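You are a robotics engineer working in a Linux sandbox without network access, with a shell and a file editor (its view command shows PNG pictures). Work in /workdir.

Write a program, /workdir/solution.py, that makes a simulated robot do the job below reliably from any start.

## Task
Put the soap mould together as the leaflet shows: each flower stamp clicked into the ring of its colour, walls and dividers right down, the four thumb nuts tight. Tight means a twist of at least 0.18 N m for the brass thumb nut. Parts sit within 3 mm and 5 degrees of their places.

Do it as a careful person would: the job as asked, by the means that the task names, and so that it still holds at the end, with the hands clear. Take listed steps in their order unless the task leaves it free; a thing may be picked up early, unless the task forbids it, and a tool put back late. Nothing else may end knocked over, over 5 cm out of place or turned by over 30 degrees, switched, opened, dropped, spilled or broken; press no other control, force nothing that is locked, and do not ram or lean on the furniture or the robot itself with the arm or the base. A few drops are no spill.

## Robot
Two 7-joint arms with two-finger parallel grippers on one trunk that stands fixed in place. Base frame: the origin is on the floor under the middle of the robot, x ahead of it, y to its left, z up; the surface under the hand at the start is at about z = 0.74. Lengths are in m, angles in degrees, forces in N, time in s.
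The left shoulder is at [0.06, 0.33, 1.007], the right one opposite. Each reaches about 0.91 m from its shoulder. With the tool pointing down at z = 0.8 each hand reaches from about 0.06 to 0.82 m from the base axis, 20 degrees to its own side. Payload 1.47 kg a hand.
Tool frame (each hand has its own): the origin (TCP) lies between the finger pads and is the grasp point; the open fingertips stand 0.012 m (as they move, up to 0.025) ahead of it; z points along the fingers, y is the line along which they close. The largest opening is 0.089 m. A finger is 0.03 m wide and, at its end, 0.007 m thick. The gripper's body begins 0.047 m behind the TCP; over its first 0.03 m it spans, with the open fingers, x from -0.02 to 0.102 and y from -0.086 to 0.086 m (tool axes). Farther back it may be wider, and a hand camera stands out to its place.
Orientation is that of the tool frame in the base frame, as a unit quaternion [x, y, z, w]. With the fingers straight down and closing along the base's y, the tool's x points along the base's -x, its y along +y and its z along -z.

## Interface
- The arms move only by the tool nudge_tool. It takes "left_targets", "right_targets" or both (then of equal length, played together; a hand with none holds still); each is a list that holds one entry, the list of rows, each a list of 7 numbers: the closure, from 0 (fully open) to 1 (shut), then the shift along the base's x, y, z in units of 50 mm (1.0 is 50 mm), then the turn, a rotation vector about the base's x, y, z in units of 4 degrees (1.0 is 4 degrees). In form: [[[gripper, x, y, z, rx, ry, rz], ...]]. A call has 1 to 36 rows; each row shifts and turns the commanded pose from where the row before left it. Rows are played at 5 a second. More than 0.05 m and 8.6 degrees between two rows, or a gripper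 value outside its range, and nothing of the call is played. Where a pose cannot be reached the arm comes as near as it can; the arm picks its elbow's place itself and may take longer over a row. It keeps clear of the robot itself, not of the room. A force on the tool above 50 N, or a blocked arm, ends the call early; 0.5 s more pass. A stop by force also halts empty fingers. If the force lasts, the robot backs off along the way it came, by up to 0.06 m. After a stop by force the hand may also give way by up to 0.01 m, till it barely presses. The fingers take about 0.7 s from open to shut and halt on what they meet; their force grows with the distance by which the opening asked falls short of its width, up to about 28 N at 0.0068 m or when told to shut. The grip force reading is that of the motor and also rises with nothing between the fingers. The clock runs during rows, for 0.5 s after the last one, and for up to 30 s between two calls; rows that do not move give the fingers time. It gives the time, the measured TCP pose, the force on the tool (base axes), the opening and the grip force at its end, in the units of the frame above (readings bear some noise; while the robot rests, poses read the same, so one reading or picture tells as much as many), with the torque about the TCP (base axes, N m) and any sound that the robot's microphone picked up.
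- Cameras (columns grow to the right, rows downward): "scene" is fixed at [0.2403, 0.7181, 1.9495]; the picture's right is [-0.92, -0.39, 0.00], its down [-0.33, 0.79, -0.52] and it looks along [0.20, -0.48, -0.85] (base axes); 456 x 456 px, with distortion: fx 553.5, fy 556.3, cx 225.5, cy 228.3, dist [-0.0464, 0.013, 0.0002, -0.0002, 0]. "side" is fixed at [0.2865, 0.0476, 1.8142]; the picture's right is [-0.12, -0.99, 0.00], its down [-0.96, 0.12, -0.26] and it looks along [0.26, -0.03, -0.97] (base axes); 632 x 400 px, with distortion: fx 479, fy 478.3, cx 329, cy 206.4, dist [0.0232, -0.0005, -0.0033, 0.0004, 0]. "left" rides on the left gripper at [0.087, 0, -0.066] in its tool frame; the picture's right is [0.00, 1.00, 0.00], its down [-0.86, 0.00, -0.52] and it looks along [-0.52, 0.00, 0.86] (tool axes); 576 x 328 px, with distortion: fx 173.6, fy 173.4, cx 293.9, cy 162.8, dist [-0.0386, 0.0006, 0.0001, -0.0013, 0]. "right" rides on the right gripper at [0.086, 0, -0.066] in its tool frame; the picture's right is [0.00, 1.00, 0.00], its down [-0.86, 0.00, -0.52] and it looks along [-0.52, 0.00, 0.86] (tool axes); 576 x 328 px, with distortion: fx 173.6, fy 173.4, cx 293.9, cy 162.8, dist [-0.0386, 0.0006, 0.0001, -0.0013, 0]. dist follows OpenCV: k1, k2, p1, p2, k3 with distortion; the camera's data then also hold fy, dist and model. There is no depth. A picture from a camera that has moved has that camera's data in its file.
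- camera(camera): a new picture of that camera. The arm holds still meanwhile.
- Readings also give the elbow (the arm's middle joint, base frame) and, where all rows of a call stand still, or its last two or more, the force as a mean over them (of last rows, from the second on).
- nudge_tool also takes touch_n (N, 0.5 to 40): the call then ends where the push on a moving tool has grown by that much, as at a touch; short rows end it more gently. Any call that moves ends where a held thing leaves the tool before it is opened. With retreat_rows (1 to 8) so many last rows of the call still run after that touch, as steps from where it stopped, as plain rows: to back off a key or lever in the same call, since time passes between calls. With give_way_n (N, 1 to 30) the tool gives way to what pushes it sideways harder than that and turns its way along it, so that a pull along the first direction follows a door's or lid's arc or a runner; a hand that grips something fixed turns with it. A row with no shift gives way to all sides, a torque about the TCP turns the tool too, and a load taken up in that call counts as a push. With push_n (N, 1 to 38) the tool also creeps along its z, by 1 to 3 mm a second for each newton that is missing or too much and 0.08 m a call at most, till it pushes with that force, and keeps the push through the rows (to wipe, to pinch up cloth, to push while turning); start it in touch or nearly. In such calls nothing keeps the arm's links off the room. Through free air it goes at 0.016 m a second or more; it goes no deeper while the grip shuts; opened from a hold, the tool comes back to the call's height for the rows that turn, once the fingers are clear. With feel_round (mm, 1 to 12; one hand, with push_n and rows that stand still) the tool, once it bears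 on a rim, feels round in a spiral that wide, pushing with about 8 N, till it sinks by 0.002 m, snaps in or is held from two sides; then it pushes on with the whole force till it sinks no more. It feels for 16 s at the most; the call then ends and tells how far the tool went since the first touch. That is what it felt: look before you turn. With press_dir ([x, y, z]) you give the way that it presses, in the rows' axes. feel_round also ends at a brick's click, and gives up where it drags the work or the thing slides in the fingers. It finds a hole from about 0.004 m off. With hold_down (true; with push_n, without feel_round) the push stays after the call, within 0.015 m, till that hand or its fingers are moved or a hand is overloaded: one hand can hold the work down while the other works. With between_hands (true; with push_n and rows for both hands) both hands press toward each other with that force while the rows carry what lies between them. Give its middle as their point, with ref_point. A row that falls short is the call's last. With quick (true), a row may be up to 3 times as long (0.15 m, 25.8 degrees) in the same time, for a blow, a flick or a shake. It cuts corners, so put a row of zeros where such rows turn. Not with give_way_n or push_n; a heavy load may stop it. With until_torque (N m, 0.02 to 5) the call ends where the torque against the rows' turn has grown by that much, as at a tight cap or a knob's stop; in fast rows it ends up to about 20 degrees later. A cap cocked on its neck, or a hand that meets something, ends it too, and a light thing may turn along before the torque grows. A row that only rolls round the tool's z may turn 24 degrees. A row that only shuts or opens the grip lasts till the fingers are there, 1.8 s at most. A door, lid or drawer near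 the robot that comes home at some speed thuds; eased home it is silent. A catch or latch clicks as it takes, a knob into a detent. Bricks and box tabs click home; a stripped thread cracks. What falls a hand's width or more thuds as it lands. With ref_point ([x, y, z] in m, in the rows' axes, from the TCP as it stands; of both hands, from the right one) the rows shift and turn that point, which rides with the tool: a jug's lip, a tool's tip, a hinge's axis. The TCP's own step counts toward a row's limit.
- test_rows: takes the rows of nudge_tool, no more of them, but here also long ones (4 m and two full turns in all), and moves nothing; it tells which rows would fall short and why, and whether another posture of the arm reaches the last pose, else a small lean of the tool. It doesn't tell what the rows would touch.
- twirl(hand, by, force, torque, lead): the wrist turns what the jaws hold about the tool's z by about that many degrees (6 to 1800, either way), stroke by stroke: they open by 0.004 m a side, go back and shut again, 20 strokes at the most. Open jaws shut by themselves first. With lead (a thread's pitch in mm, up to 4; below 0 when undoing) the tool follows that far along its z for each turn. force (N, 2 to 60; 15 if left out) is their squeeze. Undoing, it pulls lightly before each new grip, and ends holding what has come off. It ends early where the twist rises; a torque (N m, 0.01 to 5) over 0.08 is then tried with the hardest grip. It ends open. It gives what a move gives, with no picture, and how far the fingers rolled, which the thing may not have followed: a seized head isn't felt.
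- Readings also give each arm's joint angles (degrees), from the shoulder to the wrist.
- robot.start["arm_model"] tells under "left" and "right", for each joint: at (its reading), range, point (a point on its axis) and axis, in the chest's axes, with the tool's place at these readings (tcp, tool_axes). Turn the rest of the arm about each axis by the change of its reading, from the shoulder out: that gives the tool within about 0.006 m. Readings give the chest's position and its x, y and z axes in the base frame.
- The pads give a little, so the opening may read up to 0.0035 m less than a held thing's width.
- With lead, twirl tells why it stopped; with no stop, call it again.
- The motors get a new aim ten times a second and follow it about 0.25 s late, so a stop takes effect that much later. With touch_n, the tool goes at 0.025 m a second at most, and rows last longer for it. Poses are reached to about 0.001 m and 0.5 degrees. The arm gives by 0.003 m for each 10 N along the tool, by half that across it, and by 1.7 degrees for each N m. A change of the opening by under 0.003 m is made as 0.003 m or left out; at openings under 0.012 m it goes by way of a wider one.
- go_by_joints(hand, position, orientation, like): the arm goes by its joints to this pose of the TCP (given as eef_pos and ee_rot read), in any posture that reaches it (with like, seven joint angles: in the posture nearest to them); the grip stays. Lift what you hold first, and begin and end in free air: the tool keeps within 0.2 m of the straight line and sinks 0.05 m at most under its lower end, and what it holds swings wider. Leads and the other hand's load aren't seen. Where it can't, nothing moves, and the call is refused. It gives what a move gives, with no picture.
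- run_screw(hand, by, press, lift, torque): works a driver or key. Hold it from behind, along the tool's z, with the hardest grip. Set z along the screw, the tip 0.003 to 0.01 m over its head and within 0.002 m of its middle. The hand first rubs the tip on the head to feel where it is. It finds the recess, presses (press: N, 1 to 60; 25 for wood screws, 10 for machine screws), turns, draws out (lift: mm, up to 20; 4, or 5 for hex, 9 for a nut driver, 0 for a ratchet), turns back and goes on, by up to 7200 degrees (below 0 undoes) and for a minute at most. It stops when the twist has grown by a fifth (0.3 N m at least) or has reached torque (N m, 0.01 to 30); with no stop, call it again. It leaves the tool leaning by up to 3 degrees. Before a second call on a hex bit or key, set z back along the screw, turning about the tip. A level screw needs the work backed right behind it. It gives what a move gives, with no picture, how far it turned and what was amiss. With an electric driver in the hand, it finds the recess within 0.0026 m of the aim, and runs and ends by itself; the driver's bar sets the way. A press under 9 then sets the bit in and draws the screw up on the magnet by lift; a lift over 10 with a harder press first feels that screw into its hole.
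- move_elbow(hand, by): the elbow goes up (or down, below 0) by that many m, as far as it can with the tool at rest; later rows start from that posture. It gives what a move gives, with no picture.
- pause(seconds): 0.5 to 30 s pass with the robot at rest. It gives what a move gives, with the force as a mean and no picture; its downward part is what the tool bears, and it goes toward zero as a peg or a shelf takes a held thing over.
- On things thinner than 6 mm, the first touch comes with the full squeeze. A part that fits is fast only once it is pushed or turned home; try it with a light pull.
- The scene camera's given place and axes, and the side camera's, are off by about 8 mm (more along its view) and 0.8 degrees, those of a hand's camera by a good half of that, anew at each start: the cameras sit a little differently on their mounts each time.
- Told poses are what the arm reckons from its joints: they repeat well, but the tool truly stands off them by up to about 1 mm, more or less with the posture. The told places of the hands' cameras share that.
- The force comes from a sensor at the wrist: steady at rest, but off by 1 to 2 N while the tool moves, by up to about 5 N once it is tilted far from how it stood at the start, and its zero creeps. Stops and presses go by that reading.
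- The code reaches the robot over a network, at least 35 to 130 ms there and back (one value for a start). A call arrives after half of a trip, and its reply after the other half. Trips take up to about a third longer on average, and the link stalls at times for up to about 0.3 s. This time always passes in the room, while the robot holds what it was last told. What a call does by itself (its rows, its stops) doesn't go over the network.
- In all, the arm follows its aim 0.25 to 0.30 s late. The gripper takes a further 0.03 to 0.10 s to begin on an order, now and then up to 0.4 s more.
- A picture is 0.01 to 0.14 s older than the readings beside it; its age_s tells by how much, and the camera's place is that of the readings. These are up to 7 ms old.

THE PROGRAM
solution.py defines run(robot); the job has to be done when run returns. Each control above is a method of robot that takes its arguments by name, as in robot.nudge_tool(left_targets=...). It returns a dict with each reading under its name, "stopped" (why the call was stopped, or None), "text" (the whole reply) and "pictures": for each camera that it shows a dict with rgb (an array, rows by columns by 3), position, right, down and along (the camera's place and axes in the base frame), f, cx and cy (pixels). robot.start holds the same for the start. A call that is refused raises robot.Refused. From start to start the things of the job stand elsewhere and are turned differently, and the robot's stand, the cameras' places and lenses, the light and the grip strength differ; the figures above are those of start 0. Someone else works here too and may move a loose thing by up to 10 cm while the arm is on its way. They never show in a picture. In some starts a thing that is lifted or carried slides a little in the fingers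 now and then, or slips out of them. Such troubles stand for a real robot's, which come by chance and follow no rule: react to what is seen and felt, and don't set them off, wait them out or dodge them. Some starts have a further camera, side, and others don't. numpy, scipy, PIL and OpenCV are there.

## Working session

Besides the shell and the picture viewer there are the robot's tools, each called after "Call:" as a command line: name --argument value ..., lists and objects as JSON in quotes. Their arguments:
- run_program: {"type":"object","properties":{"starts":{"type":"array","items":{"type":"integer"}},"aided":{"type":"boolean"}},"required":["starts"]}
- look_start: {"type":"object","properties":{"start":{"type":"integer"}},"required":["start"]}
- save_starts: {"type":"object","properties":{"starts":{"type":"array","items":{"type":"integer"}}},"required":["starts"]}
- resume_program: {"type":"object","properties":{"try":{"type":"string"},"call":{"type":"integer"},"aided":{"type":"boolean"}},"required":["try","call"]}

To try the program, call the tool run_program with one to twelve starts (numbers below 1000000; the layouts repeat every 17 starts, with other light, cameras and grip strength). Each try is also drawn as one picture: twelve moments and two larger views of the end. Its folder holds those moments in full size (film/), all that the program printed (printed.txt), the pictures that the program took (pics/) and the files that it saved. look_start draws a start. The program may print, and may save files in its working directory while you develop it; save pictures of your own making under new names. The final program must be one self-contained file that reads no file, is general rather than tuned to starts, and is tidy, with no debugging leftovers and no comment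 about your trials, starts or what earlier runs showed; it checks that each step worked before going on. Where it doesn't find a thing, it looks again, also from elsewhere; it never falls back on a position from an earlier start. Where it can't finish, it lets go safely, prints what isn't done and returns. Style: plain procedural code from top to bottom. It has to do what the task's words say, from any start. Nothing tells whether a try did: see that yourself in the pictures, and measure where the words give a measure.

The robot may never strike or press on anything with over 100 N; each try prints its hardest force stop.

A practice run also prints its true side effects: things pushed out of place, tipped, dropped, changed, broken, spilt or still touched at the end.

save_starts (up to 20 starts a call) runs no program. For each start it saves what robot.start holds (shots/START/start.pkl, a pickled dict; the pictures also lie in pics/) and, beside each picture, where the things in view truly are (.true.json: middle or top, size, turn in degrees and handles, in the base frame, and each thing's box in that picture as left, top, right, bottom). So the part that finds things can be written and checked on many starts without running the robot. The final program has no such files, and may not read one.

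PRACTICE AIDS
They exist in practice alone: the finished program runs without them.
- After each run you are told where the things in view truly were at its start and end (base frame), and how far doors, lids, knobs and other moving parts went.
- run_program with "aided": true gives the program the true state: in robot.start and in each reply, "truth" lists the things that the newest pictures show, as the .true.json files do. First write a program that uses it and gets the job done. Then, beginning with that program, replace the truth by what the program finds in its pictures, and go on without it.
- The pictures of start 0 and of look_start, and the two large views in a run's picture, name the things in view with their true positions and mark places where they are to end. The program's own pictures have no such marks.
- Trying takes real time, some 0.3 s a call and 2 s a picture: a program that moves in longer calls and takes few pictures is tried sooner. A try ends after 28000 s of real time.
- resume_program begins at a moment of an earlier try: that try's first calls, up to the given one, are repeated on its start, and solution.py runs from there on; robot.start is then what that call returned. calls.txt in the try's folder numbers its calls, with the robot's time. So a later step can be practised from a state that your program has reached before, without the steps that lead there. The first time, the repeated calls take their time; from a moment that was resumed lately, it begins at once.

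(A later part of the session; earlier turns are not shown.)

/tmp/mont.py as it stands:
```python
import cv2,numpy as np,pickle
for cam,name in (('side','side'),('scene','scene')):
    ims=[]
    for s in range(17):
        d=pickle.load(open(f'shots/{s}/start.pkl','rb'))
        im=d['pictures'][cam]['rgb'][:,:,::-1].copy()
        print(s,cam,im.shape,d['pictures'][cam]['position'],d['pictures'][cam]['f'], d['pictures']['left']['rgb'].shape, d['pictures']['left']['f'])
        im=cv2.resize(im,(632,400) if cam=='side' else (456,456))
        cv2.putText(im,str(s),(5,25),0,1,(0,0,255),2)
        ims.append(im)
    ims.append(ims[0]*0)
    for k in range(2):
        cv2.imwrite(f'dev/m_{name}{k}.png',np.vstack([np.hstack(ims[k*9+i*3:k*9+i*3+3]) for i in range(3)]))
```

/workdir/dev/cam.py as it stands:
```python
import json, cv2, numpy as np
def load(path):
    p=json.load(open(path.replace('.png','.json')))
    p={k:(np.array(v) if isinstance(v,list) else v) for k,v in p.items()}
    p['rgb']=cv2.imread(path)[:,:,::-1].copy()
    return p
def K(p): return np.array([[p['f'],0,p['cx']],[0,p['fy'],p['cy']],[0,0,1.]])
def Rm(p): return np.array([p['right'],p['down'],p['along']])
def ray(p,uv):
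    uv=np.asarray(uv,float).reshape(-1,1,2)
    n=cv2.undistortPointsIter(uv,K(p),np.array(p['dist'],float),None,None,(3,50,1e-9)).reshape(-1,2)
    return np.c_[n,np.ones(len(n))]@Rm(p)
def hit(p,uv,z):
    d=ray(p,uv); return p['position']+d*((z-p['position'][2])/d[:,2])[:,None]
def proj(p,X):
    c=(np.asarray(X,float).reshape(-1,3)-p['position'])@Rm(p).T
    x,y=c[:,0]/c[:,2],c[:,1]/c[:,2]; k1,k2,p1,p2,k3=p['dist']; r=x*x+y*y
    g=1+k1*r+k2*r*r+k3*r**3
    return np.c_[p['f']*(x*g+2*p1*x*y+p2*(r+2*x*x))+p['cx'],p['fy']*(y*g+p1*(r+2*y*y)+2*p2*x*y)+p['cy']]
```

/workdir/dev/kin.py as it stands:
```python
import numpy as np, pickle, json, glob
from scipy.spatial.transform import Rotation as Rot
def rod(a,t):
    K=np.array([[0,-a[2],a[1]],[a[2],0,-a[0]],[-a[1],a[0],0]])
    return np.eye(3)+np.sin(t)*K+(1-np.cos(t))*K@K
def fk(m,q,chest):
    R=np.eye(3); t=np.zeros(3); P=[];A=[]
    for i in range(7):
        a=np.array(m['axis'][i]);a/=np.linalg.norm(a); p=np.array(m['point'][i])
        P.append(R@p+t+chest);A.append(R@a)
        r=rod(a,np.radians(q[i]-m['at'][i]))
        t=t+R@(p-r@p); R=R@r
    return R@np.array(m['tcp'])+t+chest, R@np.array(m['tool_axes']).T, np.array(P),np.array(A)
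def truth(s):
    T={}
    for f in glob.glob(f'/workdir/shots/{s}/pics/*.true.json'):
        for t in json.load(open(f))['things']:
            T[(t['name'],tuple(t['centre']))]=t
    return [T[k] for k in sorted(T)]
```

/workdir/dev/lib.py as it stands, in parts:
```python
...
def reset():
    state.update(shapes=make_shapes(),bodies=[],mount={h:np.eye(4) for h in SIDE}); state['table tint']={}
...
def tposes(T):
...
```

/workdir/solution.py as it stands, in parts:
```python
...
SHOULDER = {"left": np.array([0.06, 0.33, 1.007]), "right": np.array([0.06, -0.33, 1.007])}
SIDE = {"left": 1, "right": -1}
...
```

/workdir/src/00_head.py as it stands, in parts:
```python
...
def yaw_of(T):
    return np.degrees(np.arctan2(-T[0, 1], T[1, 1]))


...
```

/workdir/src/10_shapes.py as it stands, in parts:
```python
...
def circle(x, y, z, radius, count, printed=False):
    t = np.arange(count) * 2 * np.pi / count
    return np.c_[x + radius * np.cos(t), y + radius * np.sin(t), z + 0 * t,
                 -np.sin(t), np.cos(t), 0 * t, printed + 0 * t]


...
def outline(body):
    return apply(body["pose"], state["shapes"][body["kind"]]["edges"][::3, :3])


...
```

```bash
cd /workdir && cat dev/lib.py dev/t_plan.py dev/h_dev.py dev/h2.py
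```

```text
import glob,pickle,time,sys
src=''.join(open(f).read() for f in sorted(glob.glob('/workdir/src/*.py')))
exec(compile(src,'all_src','exec'))
from kin import truth
np.set_printoptions(precision=2,suppress=True,linewidth=170)
def reset():
    state.update(shapes=make_shapes(),bodies=[],mount={h:np.eye(4) for h in SIDE}); state['table tint']={}
def mm(T): return untwist(T)*([1000]*3+[57.296]*3)
def draw(s,bodies,sc=3,flip=True):
    im=cv2.resize(s['image'][:,:,::-1].clip(0,255).astype(np.uint8),None,fx=sc,fy=sc,interpolation=cv2.INTER_CUBIC)
    for b in bodies:
        E,uv,n=visible_edges(s,b)
        if not len(uv): continue
        off,g=seek_edges(s,E,uv,n,2)
        for p,o,gg in zip(uv,off,g):
            cv2.circle(im,tuple(np.rint(((p+.5)*sc-.5)*16).astype(int)),14,(255,0,0) if gg<=5 else (0,255,0) if abs(o)<.8 else (0,0,255),-1,cv2.LINE_AA,4)
    return im[::-1,::-1].copy() if flip else im
def tposes(T):
    out=[]
    for t in T:
        x,y,z=t['centre']; a=t['yaw']; n=t['name']
        k='board' if 'board' in n else 'side wall' if 'side' in n else 'end wall' if 'end' in n else 'bar' if 'bar' in n else 'long divider' if 'long div' in n else 'cross divider' if 'cross' in n else 'stamp'
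        P=pose(x,y,.76 if k=='board' else t['foot_top_z'][0],a)
        if k=='bar': P=P@pose(yaw=90)
        out.append((k,n,P))
    return out
from cam import load
def survey_shots(s):
    f=glob.glob(f'/workdir/runs/008_start{s}/survey.pkl')
    if f: return [make_shot(h,p) for h,p in pickle.load(open(f[0],'rb'))[0]]
    fs=[f for f in sorted(glob.glob(f'/workdir/runs/017_start{s}/pics/*.png')) if '/000_' not in f][:10]
    return [make_shot('left' if 'left' in f else 'right',load(f)) for f in fs]
STARTS=list(range(17,28))+[30,31,32,33]
def calibrated(s):
    reset(); shots=survey_shots(s)
    for h in SIDE: learn_table_tint(h,[q for q in shots if q['hand']==h])
    c=candidates(shots,'board','brown',1); b=dict(kind='board',pose=pose(c[0][1],c[0][2],.76,c[0][3])); state['bodies']=[b]; state['board']=b
    fit(shots,[([b],(20,20,.01,.01,.01,5))],(10,10,7,5,3,2,2),['left','right'])
    return shots
from lib import *
import copy
for s in [int(a) for a in sys.argv[1:]] or STARTS:
    t0=time.time(); shots=calibrated(s); state['busy']='left'; T=tposes(truth(s%17)); msg=''
    for kind,col,n in KIT:
        f=find(shots,kind,col,n)
        if len(f)<n: msg+=' MISSING %s %s'%(kind,col)
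        if kind=='cross divider' and len(f)==3: g=tell_dividers_apart(shots,f); msg+=' div%s'%np.sort(g)
    for b in state['bodies']:
        if b['kind'] in('nut','rack'): continue
        e=min([(norm((P-b['pose'])[:2,3]),wrap(yaw_of(P)-yaw_of(b['pose']))) for k,nn,P in T if k==b['kind']])
        if e[0]>.007 or (b['kind'] in ONE_WAY[:2] and abs(e[1])>3): msg+=' OFF %s %.0f %.0f'%(b['kind'],e[0]*1000,e[1])
    map_table(shots); msg+=' '+''.join(c[0] for c in ring_colours(shots))
    pickle.dump({k:v for k,v in state.items()},open(f'/tmp/world{s%17}.pkl','wb'))
    print(s,s%17,msg,'t%.0f'%(time.time()-t0),flush=True)
import pickle, time
np.set_printoptions(precision=2,suppress=True,linewidth=200)
def mm(T): return untwist(T)*([1000]*3+[57.296]*3)
def P(T): return '(%.1f %.1f %.1f y%.2f)'%(*(T[:3,3]*1000),yaw_of(T))
def say(tag,hand,r=None):
    r=r or state['reading']
    print('t%.0f'%r['t'],tag,P(tool(hand)),'aim-',mm(inv(tool(hand))@state['aim'][hand]),'F',read(hand,'wrist_force'),'M',read(hand,'moment'),'o%.1f'%(read(hand,'opening')*1000),'g',read(hand,'finger_force'),'|',extra(r))
def extra(r):
    return ' / '.join(l for l in r['text'].split('\n') if not l.startswith(('left_','right_','t:','chest','pictures','left joints','right joints'))).replace('; the commanded pose now lies on the row\'s line, as far along as the tool got','').replace('the force on the tool changed by as much as was asked','TOUCH')[:400]
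def begin(robot):
    state.update(robot=robot,reading=robot.start,shapes=make_shapes(),bodies=[],mount={h:np.eye(4) for h in SIDE}); state['table tint']={}
    state['aim']={h:tool(h) for h in SIDE}; state['closure']={h:0. for h in SIDE}
def park(h): 
    move(h,at_height(state['aim'][h],1.02)); move(h,tool_pose(.40,.42*SIDE[h],1.05,270*SIDE[h]))
def save(name='state.pkl'):
    pickle.dump({k:v for k,v in state.items() if k not in('robot',)},open(name,'wb'))
def restore(robot,path):
    state.update(pickle.load(open(path,'rb'))); state['robot']=robot
def survey():
    shots=[]
    for h,s in SIDE.items(): set_posture(h,tool_pose(.42,.38*s,1.02,110*s))
    for h,s in SIDE.items():
        for i,(x,y,z,yaw) in enumerate(((.58,.30,1.02,90),(.66,.36,1.0,180),(.60,.10,1.0,200),(.56,.15,1.02,280))):
            move(h,tool_pose(x,y*s,z,yaw*s)); shots.append(look(h))
        park(h)
    for h in SIDE: learn_table_tint(h,[q for q in shots if q['hand']==h])
    c=candidates(shots,'board','brown',1); b=dict(kind='board',pose=pose(c[0][1],c[0][2],.76,c[0][3])); state['bodies']=[b]; state['board']=b
    fit(shots,[([b],(20,20,.01,.01,.01,5))],(10,10,7,5,3,2,2),['left','right'])
    x,y=b['pose'][:2,3]; cal=[]
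    for h,s in SIDE.items():
        for yaw,z in ((250,.90),(170,.93),(90,.90),(20,.93)):
            T=tool_pose(x,y,z,yaw*s); move(h,at_height(T,1.0)) if yaw==250 else 0; move(h,T); cal.append(look(h))
        park(h)
    print('far mounts',*[mm(m) for m in state['mount'].values()])
    fit(cal+shots,[([b],(20,20,.01,.01,.01,5))],(4,3,2,2),['left','right'])
    print('near mounts',*[mm(m) for m in state['mount'].values()],P(b['pose']))
    for kind,col,n in (('side wall','white',2),('end wall','blue',2),('bar','pale',2),('cross divider','yellow',3),('stamp','orange',2),('stamp','purple',2),('stamp','green',2),('nut','yellow',4)):
        for sc,x,y,a in candidates(shots,kind,col,n):
            state['bodies'].append(dict(kind=kind,colour=col,pose=pose(x,y,TABLE+(RACK if 'div' in kind else 0),a)))
    d=sorted([b for b in state['bodies'] if 'div' in b['kind']],key=lambda b:b['pose'][0,3]); d[0]['kind']='long divider'
    for b in state['bodies'][1:]:
        fit(shots,[([b],(5,5,.01,.01,.01,3 if b['kind'] not in('stamp','nut') else .01))],(3,2,2))
        print(b['kind'],b['colour'],P(b['pose']),np.array(agreement(shots,b)))
    state['shots']=shots; state['cal']=cal
def travel(hand,goal,z=.93):
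    a=state['aim'][hand]; z=max(z,0)
    pts=[]
    if a[2,3]<z-.001: pts+=route(hand,a,at_height(a,z),.03); a=pts[-1]
    g=at_height(goal,max(z,goal[2,3])); pts+=route(hand,a,g,.04)
    if g[2,3]>goal[2,3]+.001: pts+=[at_height(goal,q) for q in np.linspace(g[2,3],goal[2,3],int((g[2,3]-goal[2,3])/.03)+2)[1:]]
    r=play(hand,pts+[goal])
    if r['stopped'] or norm((tool(hand)-goal)[:3,3])>.005: say('TRAVEL FAIL',hand); raise Trouble('travel')
def seen_tool(shot):
    h=shot['hand']; return shot['told']@inv(state['camera'][h])
def learn_camera(robot):
    state['camera']={}
    for h in SIDE:
        Ts=[]
        s=look(h); state['camera'][h]=inv(tool(h))@s['told']
def pick(hand,body,grip,width,flat=(3,3,.5,.01,.01,2)):
    set_opening(hand,min(width+.024,.089))
    travel(hand,raised(body['pose']@grip,.07))
    s=look(hand); old=body['pose']; fit([s],[([body],flat)],(6,3,2,2)); print('  pick fit',mm(inv(old)@body['pose']),np.array(agreement([s],body)))
    goal=body['pose']@grip
    move(hand,goal,.015); say('  at grip',hand)
    set_opening(hand,0); say('  shut',hand)
    body['held']=inv(tool(hand))@body['pose']
    move(hand,raised(state['aim'][hand],.07),.015)
    body['pose']=tool(hand)@body['held']; say('  lifted',hand)
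def inhand(hand,body,spread=(1,1,1,.5,.5,.5),others=()):
    s=look(hand); body['pose']=tool(hand)@body['held']; old=body['pose']; olds=[g[0][0]['pose'] for g in others]
    fit([s],[([body],spread)]+list(others),(6,3,2,2)); body['held']=inv(tool(hand))@body['pose']
    print('  in hand',mm(inv(old)@body['pose']),np.array(agreement([s],body)),'others',*[str(mm(inv(o)@g[0][0]['pose']))+str(np.array(agreement([s],g[0][0]))) for o,g in zip(olds,others)])
    return s
def down(hand,by,step=.001,**o):
    a=state['aim'][hand]; n=max(1,int(round(abs(by)/step))); return play(hand,[raised(a,-by*k/n) for k in range(1,n+1)]+[raised(a,-by)]*(0 if o else 2),**o)
def dump(name,s,bodies):
    im=cv2.resize(s['image'][:,:,::-1].clip(0,255).astype(np.uint8),None,fx=3,fy=3,interpolation=cv2.INTER_CUBIC)
    for b in bodies:
        E,uv,n=visible_edges(s,b)
        if not len(uv): continue
        off,g=seek_edges(s,E,uv,n,2)
        for p,o,gg in zip(uv,off,g):
            cv2.circle(im,tuple(np.rint(((p+.5)*3-.5)*16).astype(int)),14,(255,0,0) if gg<=5 else (0,255,0) if abs(o)<.8 else (0,0,255),-1,cv2.LINE_AA,4)
    cv2.imwrite(name+'.png',im[::-1,::-1])
def ring_colours(shots,board):
    v=[]
    for x in(-.055,0,.055):
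        q=[]
        for s in shots:
            for y in(-.04,.04):
                uv=project(s,apply(board['pose'],circle(x,y,0,.0189,32)[:,:3])); uv=np.rint(uv[in_picture(s,uv)]).astype(int)
                q+=list(tint(s['image'][uv[:,1],uv[:,0]])-state['table tint'][s['hand']])
        v.append(np.mean(q,0))
    return np.array(v)
def handed(shots,b):
    sc=[]
    for k in range(2):
        b['pose']=b['pose']@pose(yaw=180); a,n=agreement(shots,b); sc.append(a)
    if sc[0]>sc[1]: b['pose']=b['pose']@pose(yaw=180)
    print('handed',b['kind'],np.array(sc))
def press(hand,force,rows=10,**o):
    r=(tool(hand)[:3,3]-SHOULDER[hand]); rr=norm(r[:2]); d=np.r_[r[:2]/rr*r[2],-rr]; d/=norm(d)
    return play(hand,[state['aim'][hand]]*rows,push_n=force,press_dir=d.tolist(),**o)
def brief(tag,hand):
    r=state['reading']; print('t%.0f'%r['t'],tag,P(tool(hand)),'F',read(hand,'wrist_force'),'M',read(hand,'moment'),'o%.1f'%(read(hand,'opening')*1000),extra(r))
def align(h,b,target,above,others,n=2,name=None):
    for k in range(n):
        s=inhand(h,b,(2,.5,2,.5,1.5,.5),others)
        goal=raised(target(),above)@inv(b['held']); err=mm(inv(raised(target(),above))@b['pose']); print('  err',err)
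        if k==0 and name: dump(name,s,[b]+[x for g in others for x in g[0]])
        settle(h,goal)
    return goal
def fitted(h,bodies,name=None):
    s=look(h); B=state['board']; fit([s],[([B]+bodies,(3,3,.5,.1,.1,1))],(6,3,2)); fit([s],[([B],(1,1,.5,.1,.1,.3))]+[([b],(1,1,2,.5,1,.5)) for b in bodies],(3,2,2))
    print('board',P(B['pose']),np.array(agreement([s],B)))
    for b in bodies: print('  on board',b['kind'],mm(inv(b['place'])@inv(B['pose'])@b['pose']),np.array(agreement([s],b)))
    if name: dump(name,s,[B]+bodies)
def best_grip(h,b,place,z,x=0):
    # grips (yaw 0/180 in the body's frame) with the wrist farthest from its ends
    def spare(T): return abs(wrap(yaw_of(T)-bearing(h,T)))
    G=[tool_pose(0,0,z,a)@pose(x) for a in(0,180)]
    return max(G,key=lambda g:min(spare(b['pose']@g),spare(place@g)))
```

```bash
cd /workdir && cat dev/t5.py dev/t6.py dev/kin.py dev/mont.py dev/cam.py; ls shots | head -30; ls shots/0; cat runs/015_start11/printed.txt | cut -c1-220 | head -150
```

```text
def run(robot):
    restore(robot,'/workdir/runs/015_start11/state.pkl'); state['aim']={h:tool(h) for h in SIDE}
    board=state['board']; K=lambda k:[b for b in state['bodies'] if b['kind']==k]; placed=[b for b in state['bodies'] if 'place' in b][:]
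    placed=[b for b in placed if b is not K('bar')[1]]; K('bar')[1]['pose']=raised(K('bar')[1]['pose'],.016)
    h='right'
    for i,b in enumerate([K('nut')[1],K('nut')[2]]):
        b['place']=pose(STUD_X,STUD_Y*(1-2*i),STUD)
        pick(h,b,tool_pose(0,0,.029,180),.025,(3,3,.5,.01,.01,.01))
        tgt=lambda: pose(*(board['pose']@b['place'])[:3,3],yaw_of(b['pose']))
        travel(h,raised(tgt(),.008)@inv(b['held']),.96)
        goal=align(h,b,tgt,.005,[([board]+placed,(2,2,.5,.1,.1,.7))],2,'nut%d'%i); print('goal',P(goal))
        r=down(h,.016,touch_n=2); brief('down',h)
        if i==0: down(h,.002); brief(' +2',h)
        for k in range(5):
            r=call('twirl',hand=h,by=360 if k==0 and i==0 else 1800,force=15,torque=.25,lead=1.25); brief('twirl',h); print({k:v for k,v in r.items() if not k.startswith(('left_','right_','chest','text','pictures'))})
            state['aim'][h]=tool(h); s=look(h); dump('tw%d_%d'%(i,k),s,[])
            if r['stopped']: break
        state['closure'][h]=.4; down(h,-.05,.01); state['aim'][h]=tool(h)
        b['pose']=board['pose']@raised(b['place'],-.009); fitted(h,[b],'nutdone%d'%i)
    park(h)
def run(robot):
    begin(robot); shots=[]; raw=[]
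    def lk(h):
        p=call('camera',camera=h)['pictures'][h]; raw.append((h,p)); return make_shot(h,p)
    for h,s in SIDE.items(): set_posture(h,tool_pose(.42,.42*s,1.03,270*s))
    for h,s in SIDE.items():
        for (x,y,z,yaw) in ((.54,.42,1.02,270),(.56,.13,1.02,270),(.60,.12,1.0,180),(.66,.38,1.0,180),(.50,.36,1.0,150)):
            move(h,tool_pose(x,y*s,z,yaw*s)); shots.append(lk(h))
        park(h)
    for h in SIDE: learn_table_tint(h,[q for q in shots if q['hand']==h])
    c=candidates(shots,'board','brown',1); b=dict(kind='board',pose=pose(c[0][1],c[0][2],.76,c[0][3])); state['bodies']=[b]; state['board']=b
    fit(shots,[([b],(20,20,.01,.01,.01,5))],(10,10,7,5,3,2,2),['left','right'])
    x,y=b['pose'][:2,3]; B=b['pose']
    h='left' if y>0 else 'right'; s=SIDE[h]
    d=np.array([-1.,0]); ok=[]
    for r in np.arange(.04,.1,.005):
        q=apply(inv(B),[x-r,y,.76])[:2]; ok.append((min(norm(q-np.array(RINGS+STUDS),axis=1)),r))
    r=max(ok)[1]; T=tool_pose(x-r,y,.795,270*s); print('board',P(B),'r',r,'stretch',stretch(h,T))
    set_opening(h,0.003); move(h,drawn_in(h,at_height(T,1.0))); move(h,drawn_in(h,at_height(T,.89))); move(h,T,.02)
    down(h,.016,touch_n=3); brief('touch',h)
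    a=state['aim'][h]; play(h,[a]*5+[pose(-.005*k)@a for k in range(1,17)]+[pose(-.08)@a]*2,push_n=20); brief('drag',h)
    down(h,-.11,.02); sh=lk(h); moved=tool(h)[:3,3]-a[:3,3]
    c=candidates([sh],'board','brown',1)[0]; b['pose']=pose(c[1],c[2],.76,c[3]); fit([sh],[([b],(20,20,.01,.01,.01,5))],(6,4,3,2)); print('board',P(b['pose']),np.array(agreement([sh],b)))
    park(h); pickle.dump((raw,None),open('survey.pkl','wb'))
import numpy as np, pickle, json, glob
from scipy.spatial.transform import Rotation as Rot
def rod(a,t):
    K=np.array([[0,-a[2],a[1]],[a[2],0,-a[0]],[-a[1],a[0],0]])
    return np.eye(3)+np.sin(t)*K+(1-np.cos(t))*K@K
def fk(m,q,chest):
    R=np.eye(3); t=np.zeros(3); P=[];A=[]
    for i in range(7):
        a=np.array(m['axis'][i]);a/=np.linalg.norm(a); p=np.array(m['point'][i])
        P.append(R@p+t+chest);A.append(R@a)
        r=rod(a,np.radians(q[i]-m['at'][i]))
        t=t+R@(p-r@p); R=R@r
    return R@np.array(m['tcp'])+t+chest, R@np.array(m['tool_axes']).T, np.array(P),np.array(A)
def truth(s):
    T={}
    for f in glob.glob(f'/workdir/shots/{s}/pics/*.true.json'):
        for t in json.load(open(f))['things']:
            T[(t['name'],tuple(t['centre']))]=t
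    return [T[k] for k in sorted(T)]
import cv2,glob,numpy as np,sys
def mont(fs,out,cols=2,sc=1.6,flip=True,crop=None):
    ims=[]
    for f in fs:
        im=cv2.imread(f)
        if crop: im=im[crop[1]:crop[3],crop[0]:crop[2]]
        if flip: im=im[::-1,::-1]
        im=cv2.resize(im,None,fx=sc,fy=sc,interpolation=cv2.INTER_CUBIC)
        cv2.putText(im,f.split('/')[-1][:-4],(5,20),0,.6,(0,0,255),2)
        ims.append(im)
    while len(ims)%cols: ims.append(ims[0]*0)
    cv2.imwrite(out,np.vstack([np.hstack(ims[i:i+cols]) for i in range(0,len(ims),cols)]))
if __name__=='__main__':
    d,cam,a,b=sys.argv[1:5]
    fs=sorted(glob.glob(glob.glob(f'/workdir/runs/{d}*')[0]+f'/pics/*_{cam}.png'),key=lambda f:int(f.split('/')[-1].split('_')[0]))[int(a):int(b)]
    mont(fs,sys.argv[5] if len(sys.argv)>5 else '/workdir/dev/v.png',cols=int(sys.argv[6]) if len(sys.argv)>6 else 2,sc=float(sys.argv[7]) if len(sys.argv)>7 else 1.6)
import json, cv2, numpy as np
def load(path):
    p=json.load(open(path.replace('.png','.json')))
    p={k:(np.array(v) if isinstance(v,list) else v) for k,v in p.items()}
    p['rgb']=cv2.imread(path)[:,:,::-1].copy()
    return p
def K(p): return np.array([[p['f'],0,p['cx']],[0,p['fy'],p['cy']],[0,0,1.]])
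def Rm(p): return np.array([p['right'],p['down'],p['along']])
def ray(p,uv):
    uv=np.asarray(uv,float).reshape(-1,1,2)
    n=cv2.undistortPointsIter(uv,K(p),np.array(p['dist'],float),None,None,(3,50,1e-9)).reshape(-1,2)
    return np.c_[n,np.ones(len(n))]@Rm(p)
def hit(p,uv,z):
    d=ray(p,uv); return p['position']+d*((z-p['position'][2])/d[:,2])[:,None]
def proj(p,X):
    c=(np.asarray(X,float).reshape(-1,3)-p['position'])@Rm(p).T
    x,y=c[:,0]/c[:,2],c[:,1]/c[:,2]; k1,k2,p1,p2,k3=p['dist']; r=x*x+y*y
    g=1+k1*r+k2*r*r+k3*r**3
    return np.c_[p['f']*(x*g+2*p1*x*y+p2*(r+2*x*x))+p['cx'],p['fy']*(y*g+p1*(r+2*y*y)+2*p2*x*y)+p['cy']]
0
1
10
11
12
13
14
15
16
2
3
4
5
6
7
8
9
pics
start.pkl
===== end wall
handed end wall [0.94 1.  ]
  pick fit [-0.08  0.01 -0.3  -0.    0.    0.03] [  1. 114.]
t248   at grip (666.3 -278.4 786.6 y-179.77) aim- [-0.56  0.04  0.1   0.23  0.12 -0.05] F [-0.3  0.3 -0.1] M [-0.05 -0.06  0.  ] o36.0 g 0.1 | 
t249   shut (666.2 -278.4 786.3 y-179.77) aim- [-0.46  0.05 -0.2   0.23  0.12 -0.05] F [-0.6  0.3  0. ] M [-0.04 -0.03  0.  ] o12.0 g 27.7 | 
t251   lifted (665.9 -278.5 856.2 y-179.77) aim- [-0.16 -0.05 -0.3   0.23  0.12 -0.05] F [-0.3  0.1 -1. ] M [-0.02 -0.06  0.01] o12.0 g 27.9 | 
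  in hand [ 0.59  0.08  0.65  0.04  0.3  -0.09] [  0.92 112.  ] others [ 0.11 -0.18 -0.88  0.03 -0.31  0.08][  0.89 484.  ]
  err [ 1.31  0.92  2.86  0.42  0.29 -0.1 ]
  in hand [ 0.2   0.12 -0.02  0.04 -0.22  0.03] [  0.9 112. ] others [-0.24  0.18 -0.03  0.03 -0.07 -0.01][  0.88 485.  ]
  err [-0.05  0.05 -0.14  0.07  0.1   0.41]
OFFSET 0 0 0 goal (554.4 69.3 855.1 y0.39)
t272 down (554.6 69.5 843.1 y0.34) F [-0.1  0.1 -0.9] M [-0.02 -0.03  0.01] o12.0 
  in hand [-0.39 -0.1   0.21  0.16  0.04 -0.05] [  0.92 112.  ] others [ 0.23 -0.17  0.19 -0.02  0.03  0.  ][  0.87 485.  ]
  err [-0.28 -1.13 -0.07  0.31  0.12 -0.1 ]
OFFSET 0 1.5 0 goal (554.2 67.8 855.1 y0.44)
t281 down (554.3 68.1 843.2 y0.57) F [-0.4  0.5 -0.7] M [-0.05 -0.09 -0.01] o12.0 
  in hand [-0.05  0.21 -0.1  -0.07  0.05  0.01] [  0.92 112.  ] others [-0.41 -0.09  0.05  0.09 -0.06  0.01][  0.86 486.  ]
  err [-1.06  1.09 -0.39 -0.05  0.14  0.13]
OFFSET 1.5 0 0 goal (552.8 69.1 855.3 y0.44)
t291 down (552.9 68.5 846.8 y0.12) F [ 0.6  0.  -1.1] M [-0.04 -0.1   0.02] o12.0 stopped in row 10 (right hand): TOUCH
t292  +4 (552.8 68.6 843.4 y0.12) F [ 2.7  0.6 -0.1] M [-0.05 -0.07  0.01] o12.0 
  in hand [-0.14 -0.12  0.02  0.1   0.   -0.03] [  0.92 112.  ] others [ 0.3   0.24 -0.01 -0.16  0.04  0.  ][  0.84 484.  ]
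  err [ 2.15  0.05  0.21  0.01 -0.02 -0.36]
OFFSET 0 0 0 goal (553.8 69.3 855.2 y0.47)
t302 down (554.0 68.7 842.9 y0.57) F [-0.1  0.1 -0.9] M [ 0.   -0.03  0.  ] o12.0 
t306 home (806.2) (554.4 68.9 806.2 y0.57) F [-0.5 -0.2  3.7] M [-0.05 -0.24  0.02] o12.0 
t308 press (554.5 69.0 806.2 y0.46) F [-0.6 -2.2 15.1] M [-0.2   0.2   0.04] o12.0 
board (554.9 -17.4 759.5 y90.41) [  0.97 486.  ]
  on board end wall [-0.73 -0.44  0.   -0.03  0.57  0.13] [  0.94 124.  ]
===== end wall
handed end wall [1.   0.93]
  pick fit [-0.21 -0.12  0.04 -0.   -0.   -0.03] [  1. 115.]
t326   at grip (580.5 -203.5 786.2 y-174.96) aim- [ 0.25 -1.48 -0.6  -0.1  -0.23 -0.31] F [-0.3  0.2 -0.1] M [-0.03 -0.06  0.01] o36.0 g 0.1 | 
t328   shut (580.5 -203.5 786.3 y-174.96) aim- [ 0.25 -1.48 -0.5  -0.21 -0.35 -0.31] F [-0.3  0.5  0.2] M [-0.04 -0.09  0.02] o12.0 g 28.1 | 
t330   lifted (580.7 -203.6 856.3 y-174.96) aim- [ 0.06 -1.6  -0.5  -0.21 -0.35 -0.31] F [-0.3  0.1 -0.9] M [-0.02 -0.06  0.  ] o12.0 g 28.1 | 
  in hand [-0.53  1.    1.33 -0.81 -0.88 -0.33] [  0.89 110.  ] others [ 0.41 -0.05  1.1   0.2   0.04  0.04][  0.92 412.  ]
  err [ 0.3  -0.48  2.1  -0.91 -0.94 -0.82]
  in hand [-0.26 -0.1  -0.12  0.06  0.77 -0.05] [  0.89 110.  ] others [-0.06  0.12  0.04 -0.03 -0.08 -0.01][  0.77 408.  ]
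  err [-0.3  -0.23 -0.6   0.11  0.99  0.06]
OFFSET 0 0 0 goal (556.7 -104.3 854.5 y0.51)
t350 down (557.0 -103.9 842.1 y0.45) F [-0.4 -0.2 -0.9] M [-0.02 -0.08 -0.01] o12.0 
t353 home (805.5) (557.1 -103.8 806.3 y0.46) F [-0.9 -0.3  0.5] M [-0.04 -0.16 -0.04] o12.0 stopped in row 13 (right hand): TOUCH
t356 press (557.0 -103.8 806.2 y0.46) F [ 0.2 -0.5 14.7] M [-0.08 -0.11 -0.08] o12.0 
board (555.0 -16.9 760.7 y90.46) [  0.97 363.  ]
  on board end wall [ 0.89  0.86 -0.37 -0.13 -0.19 -0.07] [ 0.95 97.  ]
===== long divider
  pick fit [ 0.24  0.29 -0.02  0.    0.    0.09] [  0.94 108.  ]
t378   at grip (602.7 237.8 798.4 y101.93) aim- [-0.15 -0.78  0.42 -0.27  0.22 -0.39] F [ 0.2 -0.4  0.2] M [0.07 0.02 0.  ] o26.5 g 0.0 | 
t380   shut (602.9 237.9 798.5 y102.02) aim- [-0.09 -0.57  0.52 -0.2   0.3  -0.3 ] F [ 0.5 -0.2  0.2] M [0.07 0.   0.02] o2.8 g 24.8 | 
t381   lifted (603.1 238.5 868.4 y102.34) aim- [ 0.46 -0.25  0.41  0.14  0.18  0.02] F [ 0.1 -0.2 -0.4] M [0.04 0.02 0.  ] o2.8 g 25.1 | 
  in hand [-0.5   0.65  2.26 -0.61  1.01 -0.48] [  0.83 117.  ] others [-0.66  0.39 -0.35  0.06  0.36 -0.07][  0.89 335.  ]
  err [ 0.13  0.57  4.21 -0.93  0.52 -0.41]
  in hand [ 0.05 -0.05 -0.06 -0.04  0.07  0.08] [  0.84 117.  ] others [ 0.17 -0.1   0.12 -0.02  0.01  0.02][  0.88 334.  ]
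  err [-0.18  0.37 -0.66  0.18  0.09  0.31]
OFFSET 0 0 0 goal (555.3 -17.8 857.8 y90.51)
t398 down (555.6 -17.4 845.0 y90.49) F [ 0.2 -0.4 -0.2] M [0.06 0.03 0.  ] o2.8 
  in hand [-0.24 -0.29 -0.18  0.12  0.06  0.05] [  0.83 117.  ] others [-0.03 -0.19 -0.11  0.03 -0.01  0.  ][  0.89 334.  ]
  err [-0.02 -1.5   0.07 -0.05  0.32  0.03]
OFFSET 0 1.5 0 goal (553.6 -17.7 857.8 y90.46)
t407 down (553.6 -17.4 845.8 y90.49) F [ 0.4 -0.4 -0.1] M [ 0.06  0.03 -0.01] o2.8 
  in hand [-0.18  0.28  0.53 -0.15 -0.11 -0.02] [  0.83 120.  ] others [-0.3   0.17  0.36 -0.01  0.03 -0.01][  0.9 335. ]
  err [-0.56  1.87  0.35 -0.1  -0.23  0.02]
OFFSET 1.5 0 0 goal (555.4 -16.1 857.6 y90.46)
t417 down (555.3 -16.7 846.5 y90.49) F [-0.1 -1.6 -0.1] M [0.01 0.01 0.03] o2.8 stopped in row 12 (left hand): TOUCH
t419  +4 (555.3 -16.5 843.3 y90.49) F [ 0.2 -3.   0.7] M [-0.02  0.02  0.  ] o2.8 
  in hand [ 0.06 -0.05 -0.7   0.03 -0.06 -0.  ] [  0.84 122.  ] others [ 0.06 -0.   -0.52 -0.03 -0.06 -0.01][  0.91 332.  ]
  err [ 2.43 -0.39 -0.63 -0.04 -0.22  0.03]
OFFSET 0 0 0 goal (555.3 -17.6 857.8 y90.46)
t429 down (555.6 -16.9 845.4 y90.65) F [ 0.2 -0.3 -0.5] M [0.06 0.04 0.  ] o2.8 
t432 home (808.8) (556.1 -18.1 810.7 y90.49) F [-0.1 -0.6  6.1] M [-0.19  0.1  -0.04] o3.2 
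t435 press (556.0 -18.2 810.6 y90.65) F [-1.1  1.3 16.1] M [ 0.15  0.12 -0.05] o2.8 
board (554.5 -17.7 760.3 y90.41) [  0.86 370.  ]
  on board long divider [-0.48 -0.78 -0.75  0.34  0.11  0.11] [ 0.85 39.  ]
===== cross divider
  pick fit [ 0.07 -1.02  0.14  0.   -0.    0.49] [ 0.29 31.  ]
t445   at grip (661.9 250.9 802.4 y102.75) aim- [ 0.3   0.23 -0.74  0.27 -0.22  0.16] F [ 0.2 -0.3 -0.2] M [0.04 0.02 0.01] o26.7 g 0.1 | 
t447   shut (661.9 251.0 802.4 y102.75) aim- [ 0.4   0.25 -0.74  0.27 -0.22  0.16] F [ 0.1 -0.3  0. ] M [0.04 0.03 0.01] o2.8 g 24.8 | 
t448   lifted (661.7 250.6 872.8 y102.59) aim- [ 0.05 -0.03 -0.34  0.18 -0.14  0.  ] F [ 0.5 -0.5 -0.4] M [0.08 0.08 0.  ] o2.8 g 24.2 | 
  in hand [ 0.62  0.09 -1.33 -0.05 -0.94  0.12] [  0.94 107.  ] others [-0.21  0.05  0.17 -0.24 -0.1   0.  ][  0.83 410.  ]
  err [ 0.95 -1.29  0.74  0.32 -1.09  0.11]
  in hand [ 0.6   0.15 -0.27 -0.07 -0.38 -0.02] [  0.97 108.  ] others [-0.01  0.11 -0.01 -0.01  0.06  0.03][  0.78 463.  ]
  err [ 0.62  0.22 -0.34 -0.15  0.01 -0.38]
OFFSET 0 0 0 goal (553.9 -44.8 865.3 y-179.51)
t466 down (553.9 -45.1 852.7 y-179.55) F [ 0.  -0.3  0. ] M [0.04 0.06 0.  ] o2.8 
  in hand [-0.07 -0.2  -0.48  0.36 -0.11  0.  ] [  0.95 110.  ] others [ 0.12  0.   -0.21  0.11 -0.   -0.03][  0.79 462.  ]
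  err [-0.28 -1.14 -0.61  0.33  0.13  0.1 ]
OFFSET 0 1.5 0 goal (553.9 -46.8 865.6 y-179.53)
t476 down (554.1 -46.7 853.8 y-179.54) F [ 0.  -0.5 -0.2] M [0.09 0.02 0.  ] o2.8 
  in hand [-0.05  0.19  0.03 -0.06 -0.26  0.12] [  0.93 108.  ] others [-0.31 -0.07  0.18  0.01 -0.11  0.04][  0.78 462.  ]
  err [-1.1   0.96 -1.01 -0.31 -0.35  0.08]
OFFSET 1.5 0 0 goal (552.1 -45.4 865.7 y-179.61)
t486 down (551.7 -45.4 853.2 y-179.89) F [ 0.3 -0.7 -0.2] M [0.09 0.05 0.02] o2.8 
  in hand [-0.17  0.19 -0.11 -0.11  0.07 -0.04] [  0.94 108.  ] others [ 0.03  0.15 -0.25 -0.02  0.09 -0.03][  0.77 463.  ]
  err [ 1.65  0.13 -0.11  0.05 -0.19 -0.4 ]
OFFSET 0 0 0 goal (553.4 -45.0 865.6 y-179.60)
t496 down (553.4 -44.9 854.0 y-179.54) F [ 0.  -0.4  0. ] M [0.07 0.   0.01] o2.8 
t498 home (816.6) (553.3 -44.7 832.3 y-179.54) F [ 0.2 -0.7 -0.1] M [0.08 0.02 0.  ] o2.8 
board (554.3 -18.0 760.2 y90.39) [  0.87 528.  ]
  on board cross divider [-0.11 -0.39  0.9   0.13 -1.25 -0.06] [ 0.97 69.  ]
===== cross divider
  pick fit [ 0.75 -1.82  0.04  0.    0.    0.76] [ 1. 30.]
t508   at grip (718.2 263.3 803.0 y102.34) aim- [-0.16 -0.42 -0.04 -0.16 -0.02 -0.37] F [ 0.  -0.3 -0.2] M [ 0.05 -0.01  0.  ] o26.7 g 0.1 | 
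t509   shut (718.2 263.3 803.1 y102.34) aim- [-0.16 -0.42  0.06 -0.16 -0.02 -0.37] F [ 0.1 -0.3 -0.1] M [0.06 0.   0.  ] o2.8 g 24.7 | 
t511   lifted (717.7 263.4 873.2 y102.34) aim- [ 0.04 -0.88  0.16 -0.16 -0.02 -0.37] F [-0.1 -0.4 -0.2] M [ 0.06 -0.01  0.  ] o2.8 g 24.6 | 
  in hand [ 0.29  0.56 -0.34 -0.44 -0.64 -0.38] [  0.95 107.  ] others [-0.04 -0.22  0.07 -0.08  0.07 -0.  ][  0.88 383.  ]
  err [ 0.56  0.2   1.93 -0.63 -0.53 -0.75]
  in hand [ 0.14 -0.15 -0.16  0.12  0.04 -0.04] [  0.96 108.  ] others [ 0.02 -0.09  0.12 -0.03  0.04  0.02][  0.85 383.  ]
  err [ 0.43  0.25 -0.03  0.26  0.05 -0.23]
OFFSET 0 0 0 goal (554.2 9.9 864.8 y-179.54)
t529 down (554.7 10.3 852.0 y-179.77) F [ 0.4 -0.5  0. ] M [0.07 0.05 0.  ] o2.8 
t531 home (815.8) (554.7 10.1 832.0 y-179.66) F [-0.1 -0.4 -0.2] M [0.08 0.06 0.  ] o2.8 
board (554.4 -17.8 759.8 y90.40) [  0.87 450.  ]
  on board cross divider [-0.74  0.04  2.15  0.07 -0.79 -0.13] [ 0.98 50.  ]
===== bar
bar 0.4124293785310734 1.0
  pick fit [ 0.12  0.16 -0.03 -0.   -0.   -0.03] [  1. 177.]
t550   at grip (746.6 -374.5 766.5 y-170.71) aim- [-0.88 -1.23  0.88 -0.22 -0.13 -0.05] F [-0.4  0.1 -0.1] M [-0.03 -0.08  0.01] o68.0 g 0.0 | 
t551   shut (746.2 -374.5 766.5 y-170.71) aim- [-0.49 -1.16  0.88 -0.22 -0.13 -0.05] F [-0.6 -0.1  0.3] M [-0.05  0.03  0.01] o44.0 g 27.8 | 
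t553   lifted (745.8 -374.9 836.1 y-170.71) aim- [-0.03 -1.5   0.48 -0.22 -0.13 -0.05] F [ 0.   0.2 -0.8] M [-0.03 -0.03  0.01] o44.0 g 28.2 | 
  in hand [-0.08  0.9   0.44 -0.36 -0.14  0.06] [  1. 111.] others [ 1.   -0.69  0.13 -0.05  0.55  0.01][  0.87 135.  ]
  err [-0.74  3.5   3.86 -0.97 -0.05  0.05]
  in hand [ 0.1  -0.06 -0.14 -0.18 -0.1   0.1 ] [  1. 111.] others [ 0.17 -0.13  0.08 -0.07 -0.13  0.02][  0.46 133.  ]
  err [-0.47  0.36 -0.47  0.   -0.34  0.  ]
OFFSET 0 0 0 goal (554.6 86.6 856.2 y-179.78)
t572 down (554.6 86.6 848.4 y-179.77) F [-0.5  0.  -1.2] M [-0.06 -0.06  0.  ] o44.0 stopped in row 11 (right hand): TOUCH
t573  +4 (554.6 86.6 844.3 y-179.77) F [-0.2  0.  -0.7] M [-0.02 -0.06 -0.01] o44.0 
  in hand [ 0.09  0.36 -0.02 -0.14  0.08 -0.13] [  1. 111.] others [-0.07  0.24 -0.07  0.01 -0.04 -0.03][  0.58 134.  ]
  err [ 0.09 -1.59 -0.39 -0.1  -0.13 -0.1 ]
OFFSET 0 1.5 0 goal (554.5 85.4 856.2 y-179.68)
t583 down (554.5 85.1 843.9 y-179.77) F [-0.6  0.3 -0.9] M [-0.05 -0.11  0.02] o44.0 
  in hand [-0.36 -0.31 -0.05 -0.15  0.06 -0.07] [  1. 112.] others [ 0.01 -0.28  0.01 -0.06  0.08 -0.03][  0.57 132.  ]
  err [-1.88  1.47 -0.13 -0.33 -0.14 -0.14]
OFFSET 1.5 0 0 goal (553.0 86.7 856.1 y-179.63)
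t593 down (553.7 86.3 849.8 y-179.78) F [ 0.3 -0.1 -1.1] M [-0.04 -0.09  0.03] o44.0 stopped in row 9 (right hand): TOUCH
t595  +4 (553.7 86.2 847.1 y-179.78) F [ 2.4 -0.5  0. ] M [-0.01 -0.03  0.05] o44.0 
  in hand [ 0.16  0.04 -0.14 -0.16  0.07 -0.02] [  1. 111.] others [ 0.21  0.07 -0.04  0.01 -0.08  0.04][  0.59 134.  ]
  err [ 2.04  0.4  -0.41  0.17 -0.06 -0.2 ]
OFFSET 0 0 0 goal (554.5 86.9 856.4 y-179.57)
t604 down (554.3 86.9 849.6 y-179.77) F [-0.2  0.2 -0.7] M [-0.02 -0.06  0.01] o44.0 stopped in row 9 (right hand): TOUCH
t606  +4 (554.5 86.6 845.6 y-179.77) F [-0.1  0.2 -0.9] M [-0.05 -0.05  0.02] o44.0 
t608 home (831.4) (554.9 86.1 831.8 y-179.66) F [-0.4 -0.3  0.2] M [0.01 0.03 0.05] o44.0 stopped in row 6 (right hand): TOUCH
t610 press (554.7 86.0 831.4 y-179.66) F [ 1.  -1.1 13.7] M [0.05 0.07 0.21] o44.0 
board (554.9 -17.6 760.3 y90.45) [  0.86 167.  ]
  on board bar [-0.01 -0.56  0.1   0.1  -0.11 -0.12] [  0.96 167.  ]
===== bar
bar 0.6214689265536724 0.23595505617977527
  pick fit [ 0.01  0.23  0.24 -0.   -0.   -0.02] [  0.6 177. ]
t627   at grip (601.3 -518.2 765.5 y153.65) aim- [-0.33  0.87 -0.86  0.03  0.11  0.16] F [-0.1  0.2 -0.3] M [-0.03 -0.05  0.01] o68.0 g 0.0 | 
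t629   shut (601.3 -518.2 765.8 y153.65) aim- [-0.33  0.87 -0.56 -0.   -0.    0.16] F [-0.2  0.2 -0.3] M [-0.02 -0.06  0.01] o44.0 g 27.8 | 
t631   lifted (601.6 -518.2 836.1 y153.65) aim- [-0.6   1.   -0.26 -0.   -0.    0.16] F [-0.1  0.1 -0.9] M [-0.01 -0.04  0.01] o44.0 g 27.8 | 
```

View /workdir/start0/pics/000_scene.png

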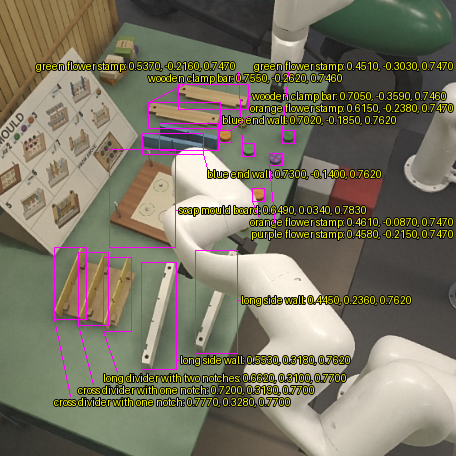

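```bash
cd /workdir/dev && cat > t_lay.py <<'E'
from lib import *
ims=[]
for s in range(17):
    T=tposes(truth(s)); reset()
    im=np.full((330,520,3),255,np.uint8)
    px=lambda p: np.c_[260-p[:,1]*400, 330-(p[:,0]-.15)*400].astype(np.int32)
    for h in SIDE: cv2.circle(im,tuple(px(SHOULDER[h][None])[0]),int(.66*400),(200,200,200),1)
    for k,n,P in T:
        b=dict(kind=k,pose=P); p=px(outline(b))
        col={'board':(40,80,140),'side wall':(120,120,120),'end wall':(200,100,0),'bar':(100,170,220),'long divider':(0,120,160),'cross divider':(0,200,220),'stamp':(0,140,255) if 'orange' in n else (200,0,160) if 'purple' in n else (0,160,0)}[k]
        cv2.fillConvexPoly(im,cv2.convexHull(p),col)
    cv2.putText(im,str(s),(5,25),0,.8,(0,0,0),2); cv2.rectangle(im,(0,0),(519,329),(0,0,0),1); ims.append(im)
    print(s,[('%.3f %.3f %.0f'%(P[0,3],P[1,3],yaw_of(P))) for k,n,P in T if k=='board'],len(T))
ims.append(ims[0]*0)
cv2.imwrite('v.png',np.vstack([np.hstack(ims[i:i+3]) for i in range(0,18,3)]))
E
python3 t_lay.py; python3 - <<'E'
import json,glob
f=sorted(glob.glob('/workdir/shots/0/pics/*.true.json'))[0]
print(json.dumps(json.load(open(f)))[:1500])
E
```

```text
0 ['0.649 0.034 -1'] 16
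1 ['0.588 0.071 -83'] 16
2 ['0.608 0.022 -97'] 16
3 ['0.692 -0.034 81'] 16
4 ['0.541 0.115 -82'] 16
5 ['0.695 0.200 -91'] 16
6 ['0.704 0.015 -88'] 16
7 ['0.709 0.049 -94'] 16
8 ['0.679 0.062 -175'] 16
9 ['0.648 0.005 -163'] 16
10 ['0.636 0.097 -114'] 16
11 ['0.555 -0.018 90'] 16
12 ['0.603 -0.024 20'] 16
13 ['0.615 0.012 3'] 16
14 ['0.709 -0.039 -87'] 16
15 ['0.600 0.020 78'] 16
16 ['0.735 0.109 174'] 16
{"time_s": 0.0, "things": [{"name": "soap mould board", "centre": [0.649, 0.034, 0.783], "size": [0.26, 0.21, 0.086], "yaw": -1.0, "tilt": 0, "foot_top_z": [0.74, 0.826], "box": [111, 133, 252, 247]}, {"name": "long side wall", "centre": [0.445, 0.236, 0.762], "size": [0.244, 0.018, 0.045], "yaw": -87.0, "tilt": 0, "foot_top_z": [0.74, 0.785], "box": [204, 84, 365, 110]}, {"name": "blue end wall", "centre": [0.702, -0.185, 0.762], "size": [0.166, 0.012, 0.045], "yaw": 5.0, "tilt": 0, "foot_top_z": [0.74, 0.785], "box": [87, 174, 140, 235]}, {"name": "wooden clamp bar", "centre": [0.755, -0.262, 0.746], "size": [0.044, 0.205, 0.012], "yaw": -82.0, "tilt": 0, "foot_top_z": [0.74, 0.752], "box": [72, 184, 136, 240]}, {"name": "long side wall", "centre": [0.553, 0.318, 0.762], "size": [0.244, 0.018, 0.045], "yaw": -78.0, "tilt": 0, "foot_top_z": [0.74, 0.785], "box": [265, 134, 397, 174]}, {"name": "blue end wall", "centre": [0.73, -0.14, 0.762], "size": [0.166, 0.012, 0.045], "yaw": 9.0, "tilt": 0, "foot_top_z": [0.74, 0.785], "box": [110, 184, 166, 242]}, {"name": "wooden clamp bar", "centre": [0.705, -0.359, 0.746], "size": [0.044, 0.205, 0.012], "yaw": -83.0, "tilt": 0, "foot_top_z": [0.74, 0.752], "box": [26, 167, 97, 228]}, {"name": "long divider with two notches", "centre": [0.662, 0.31, 0.77], "size": [0.171, 0.003, 0.045], "yaw": -81.0, "tilt": 0, "foot_top_z": [0.748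, 0.793], "box": [281, 186, 361, 210]}, {"name": "cross divider with one notch", "centre": [0.72, 0.319, 
```

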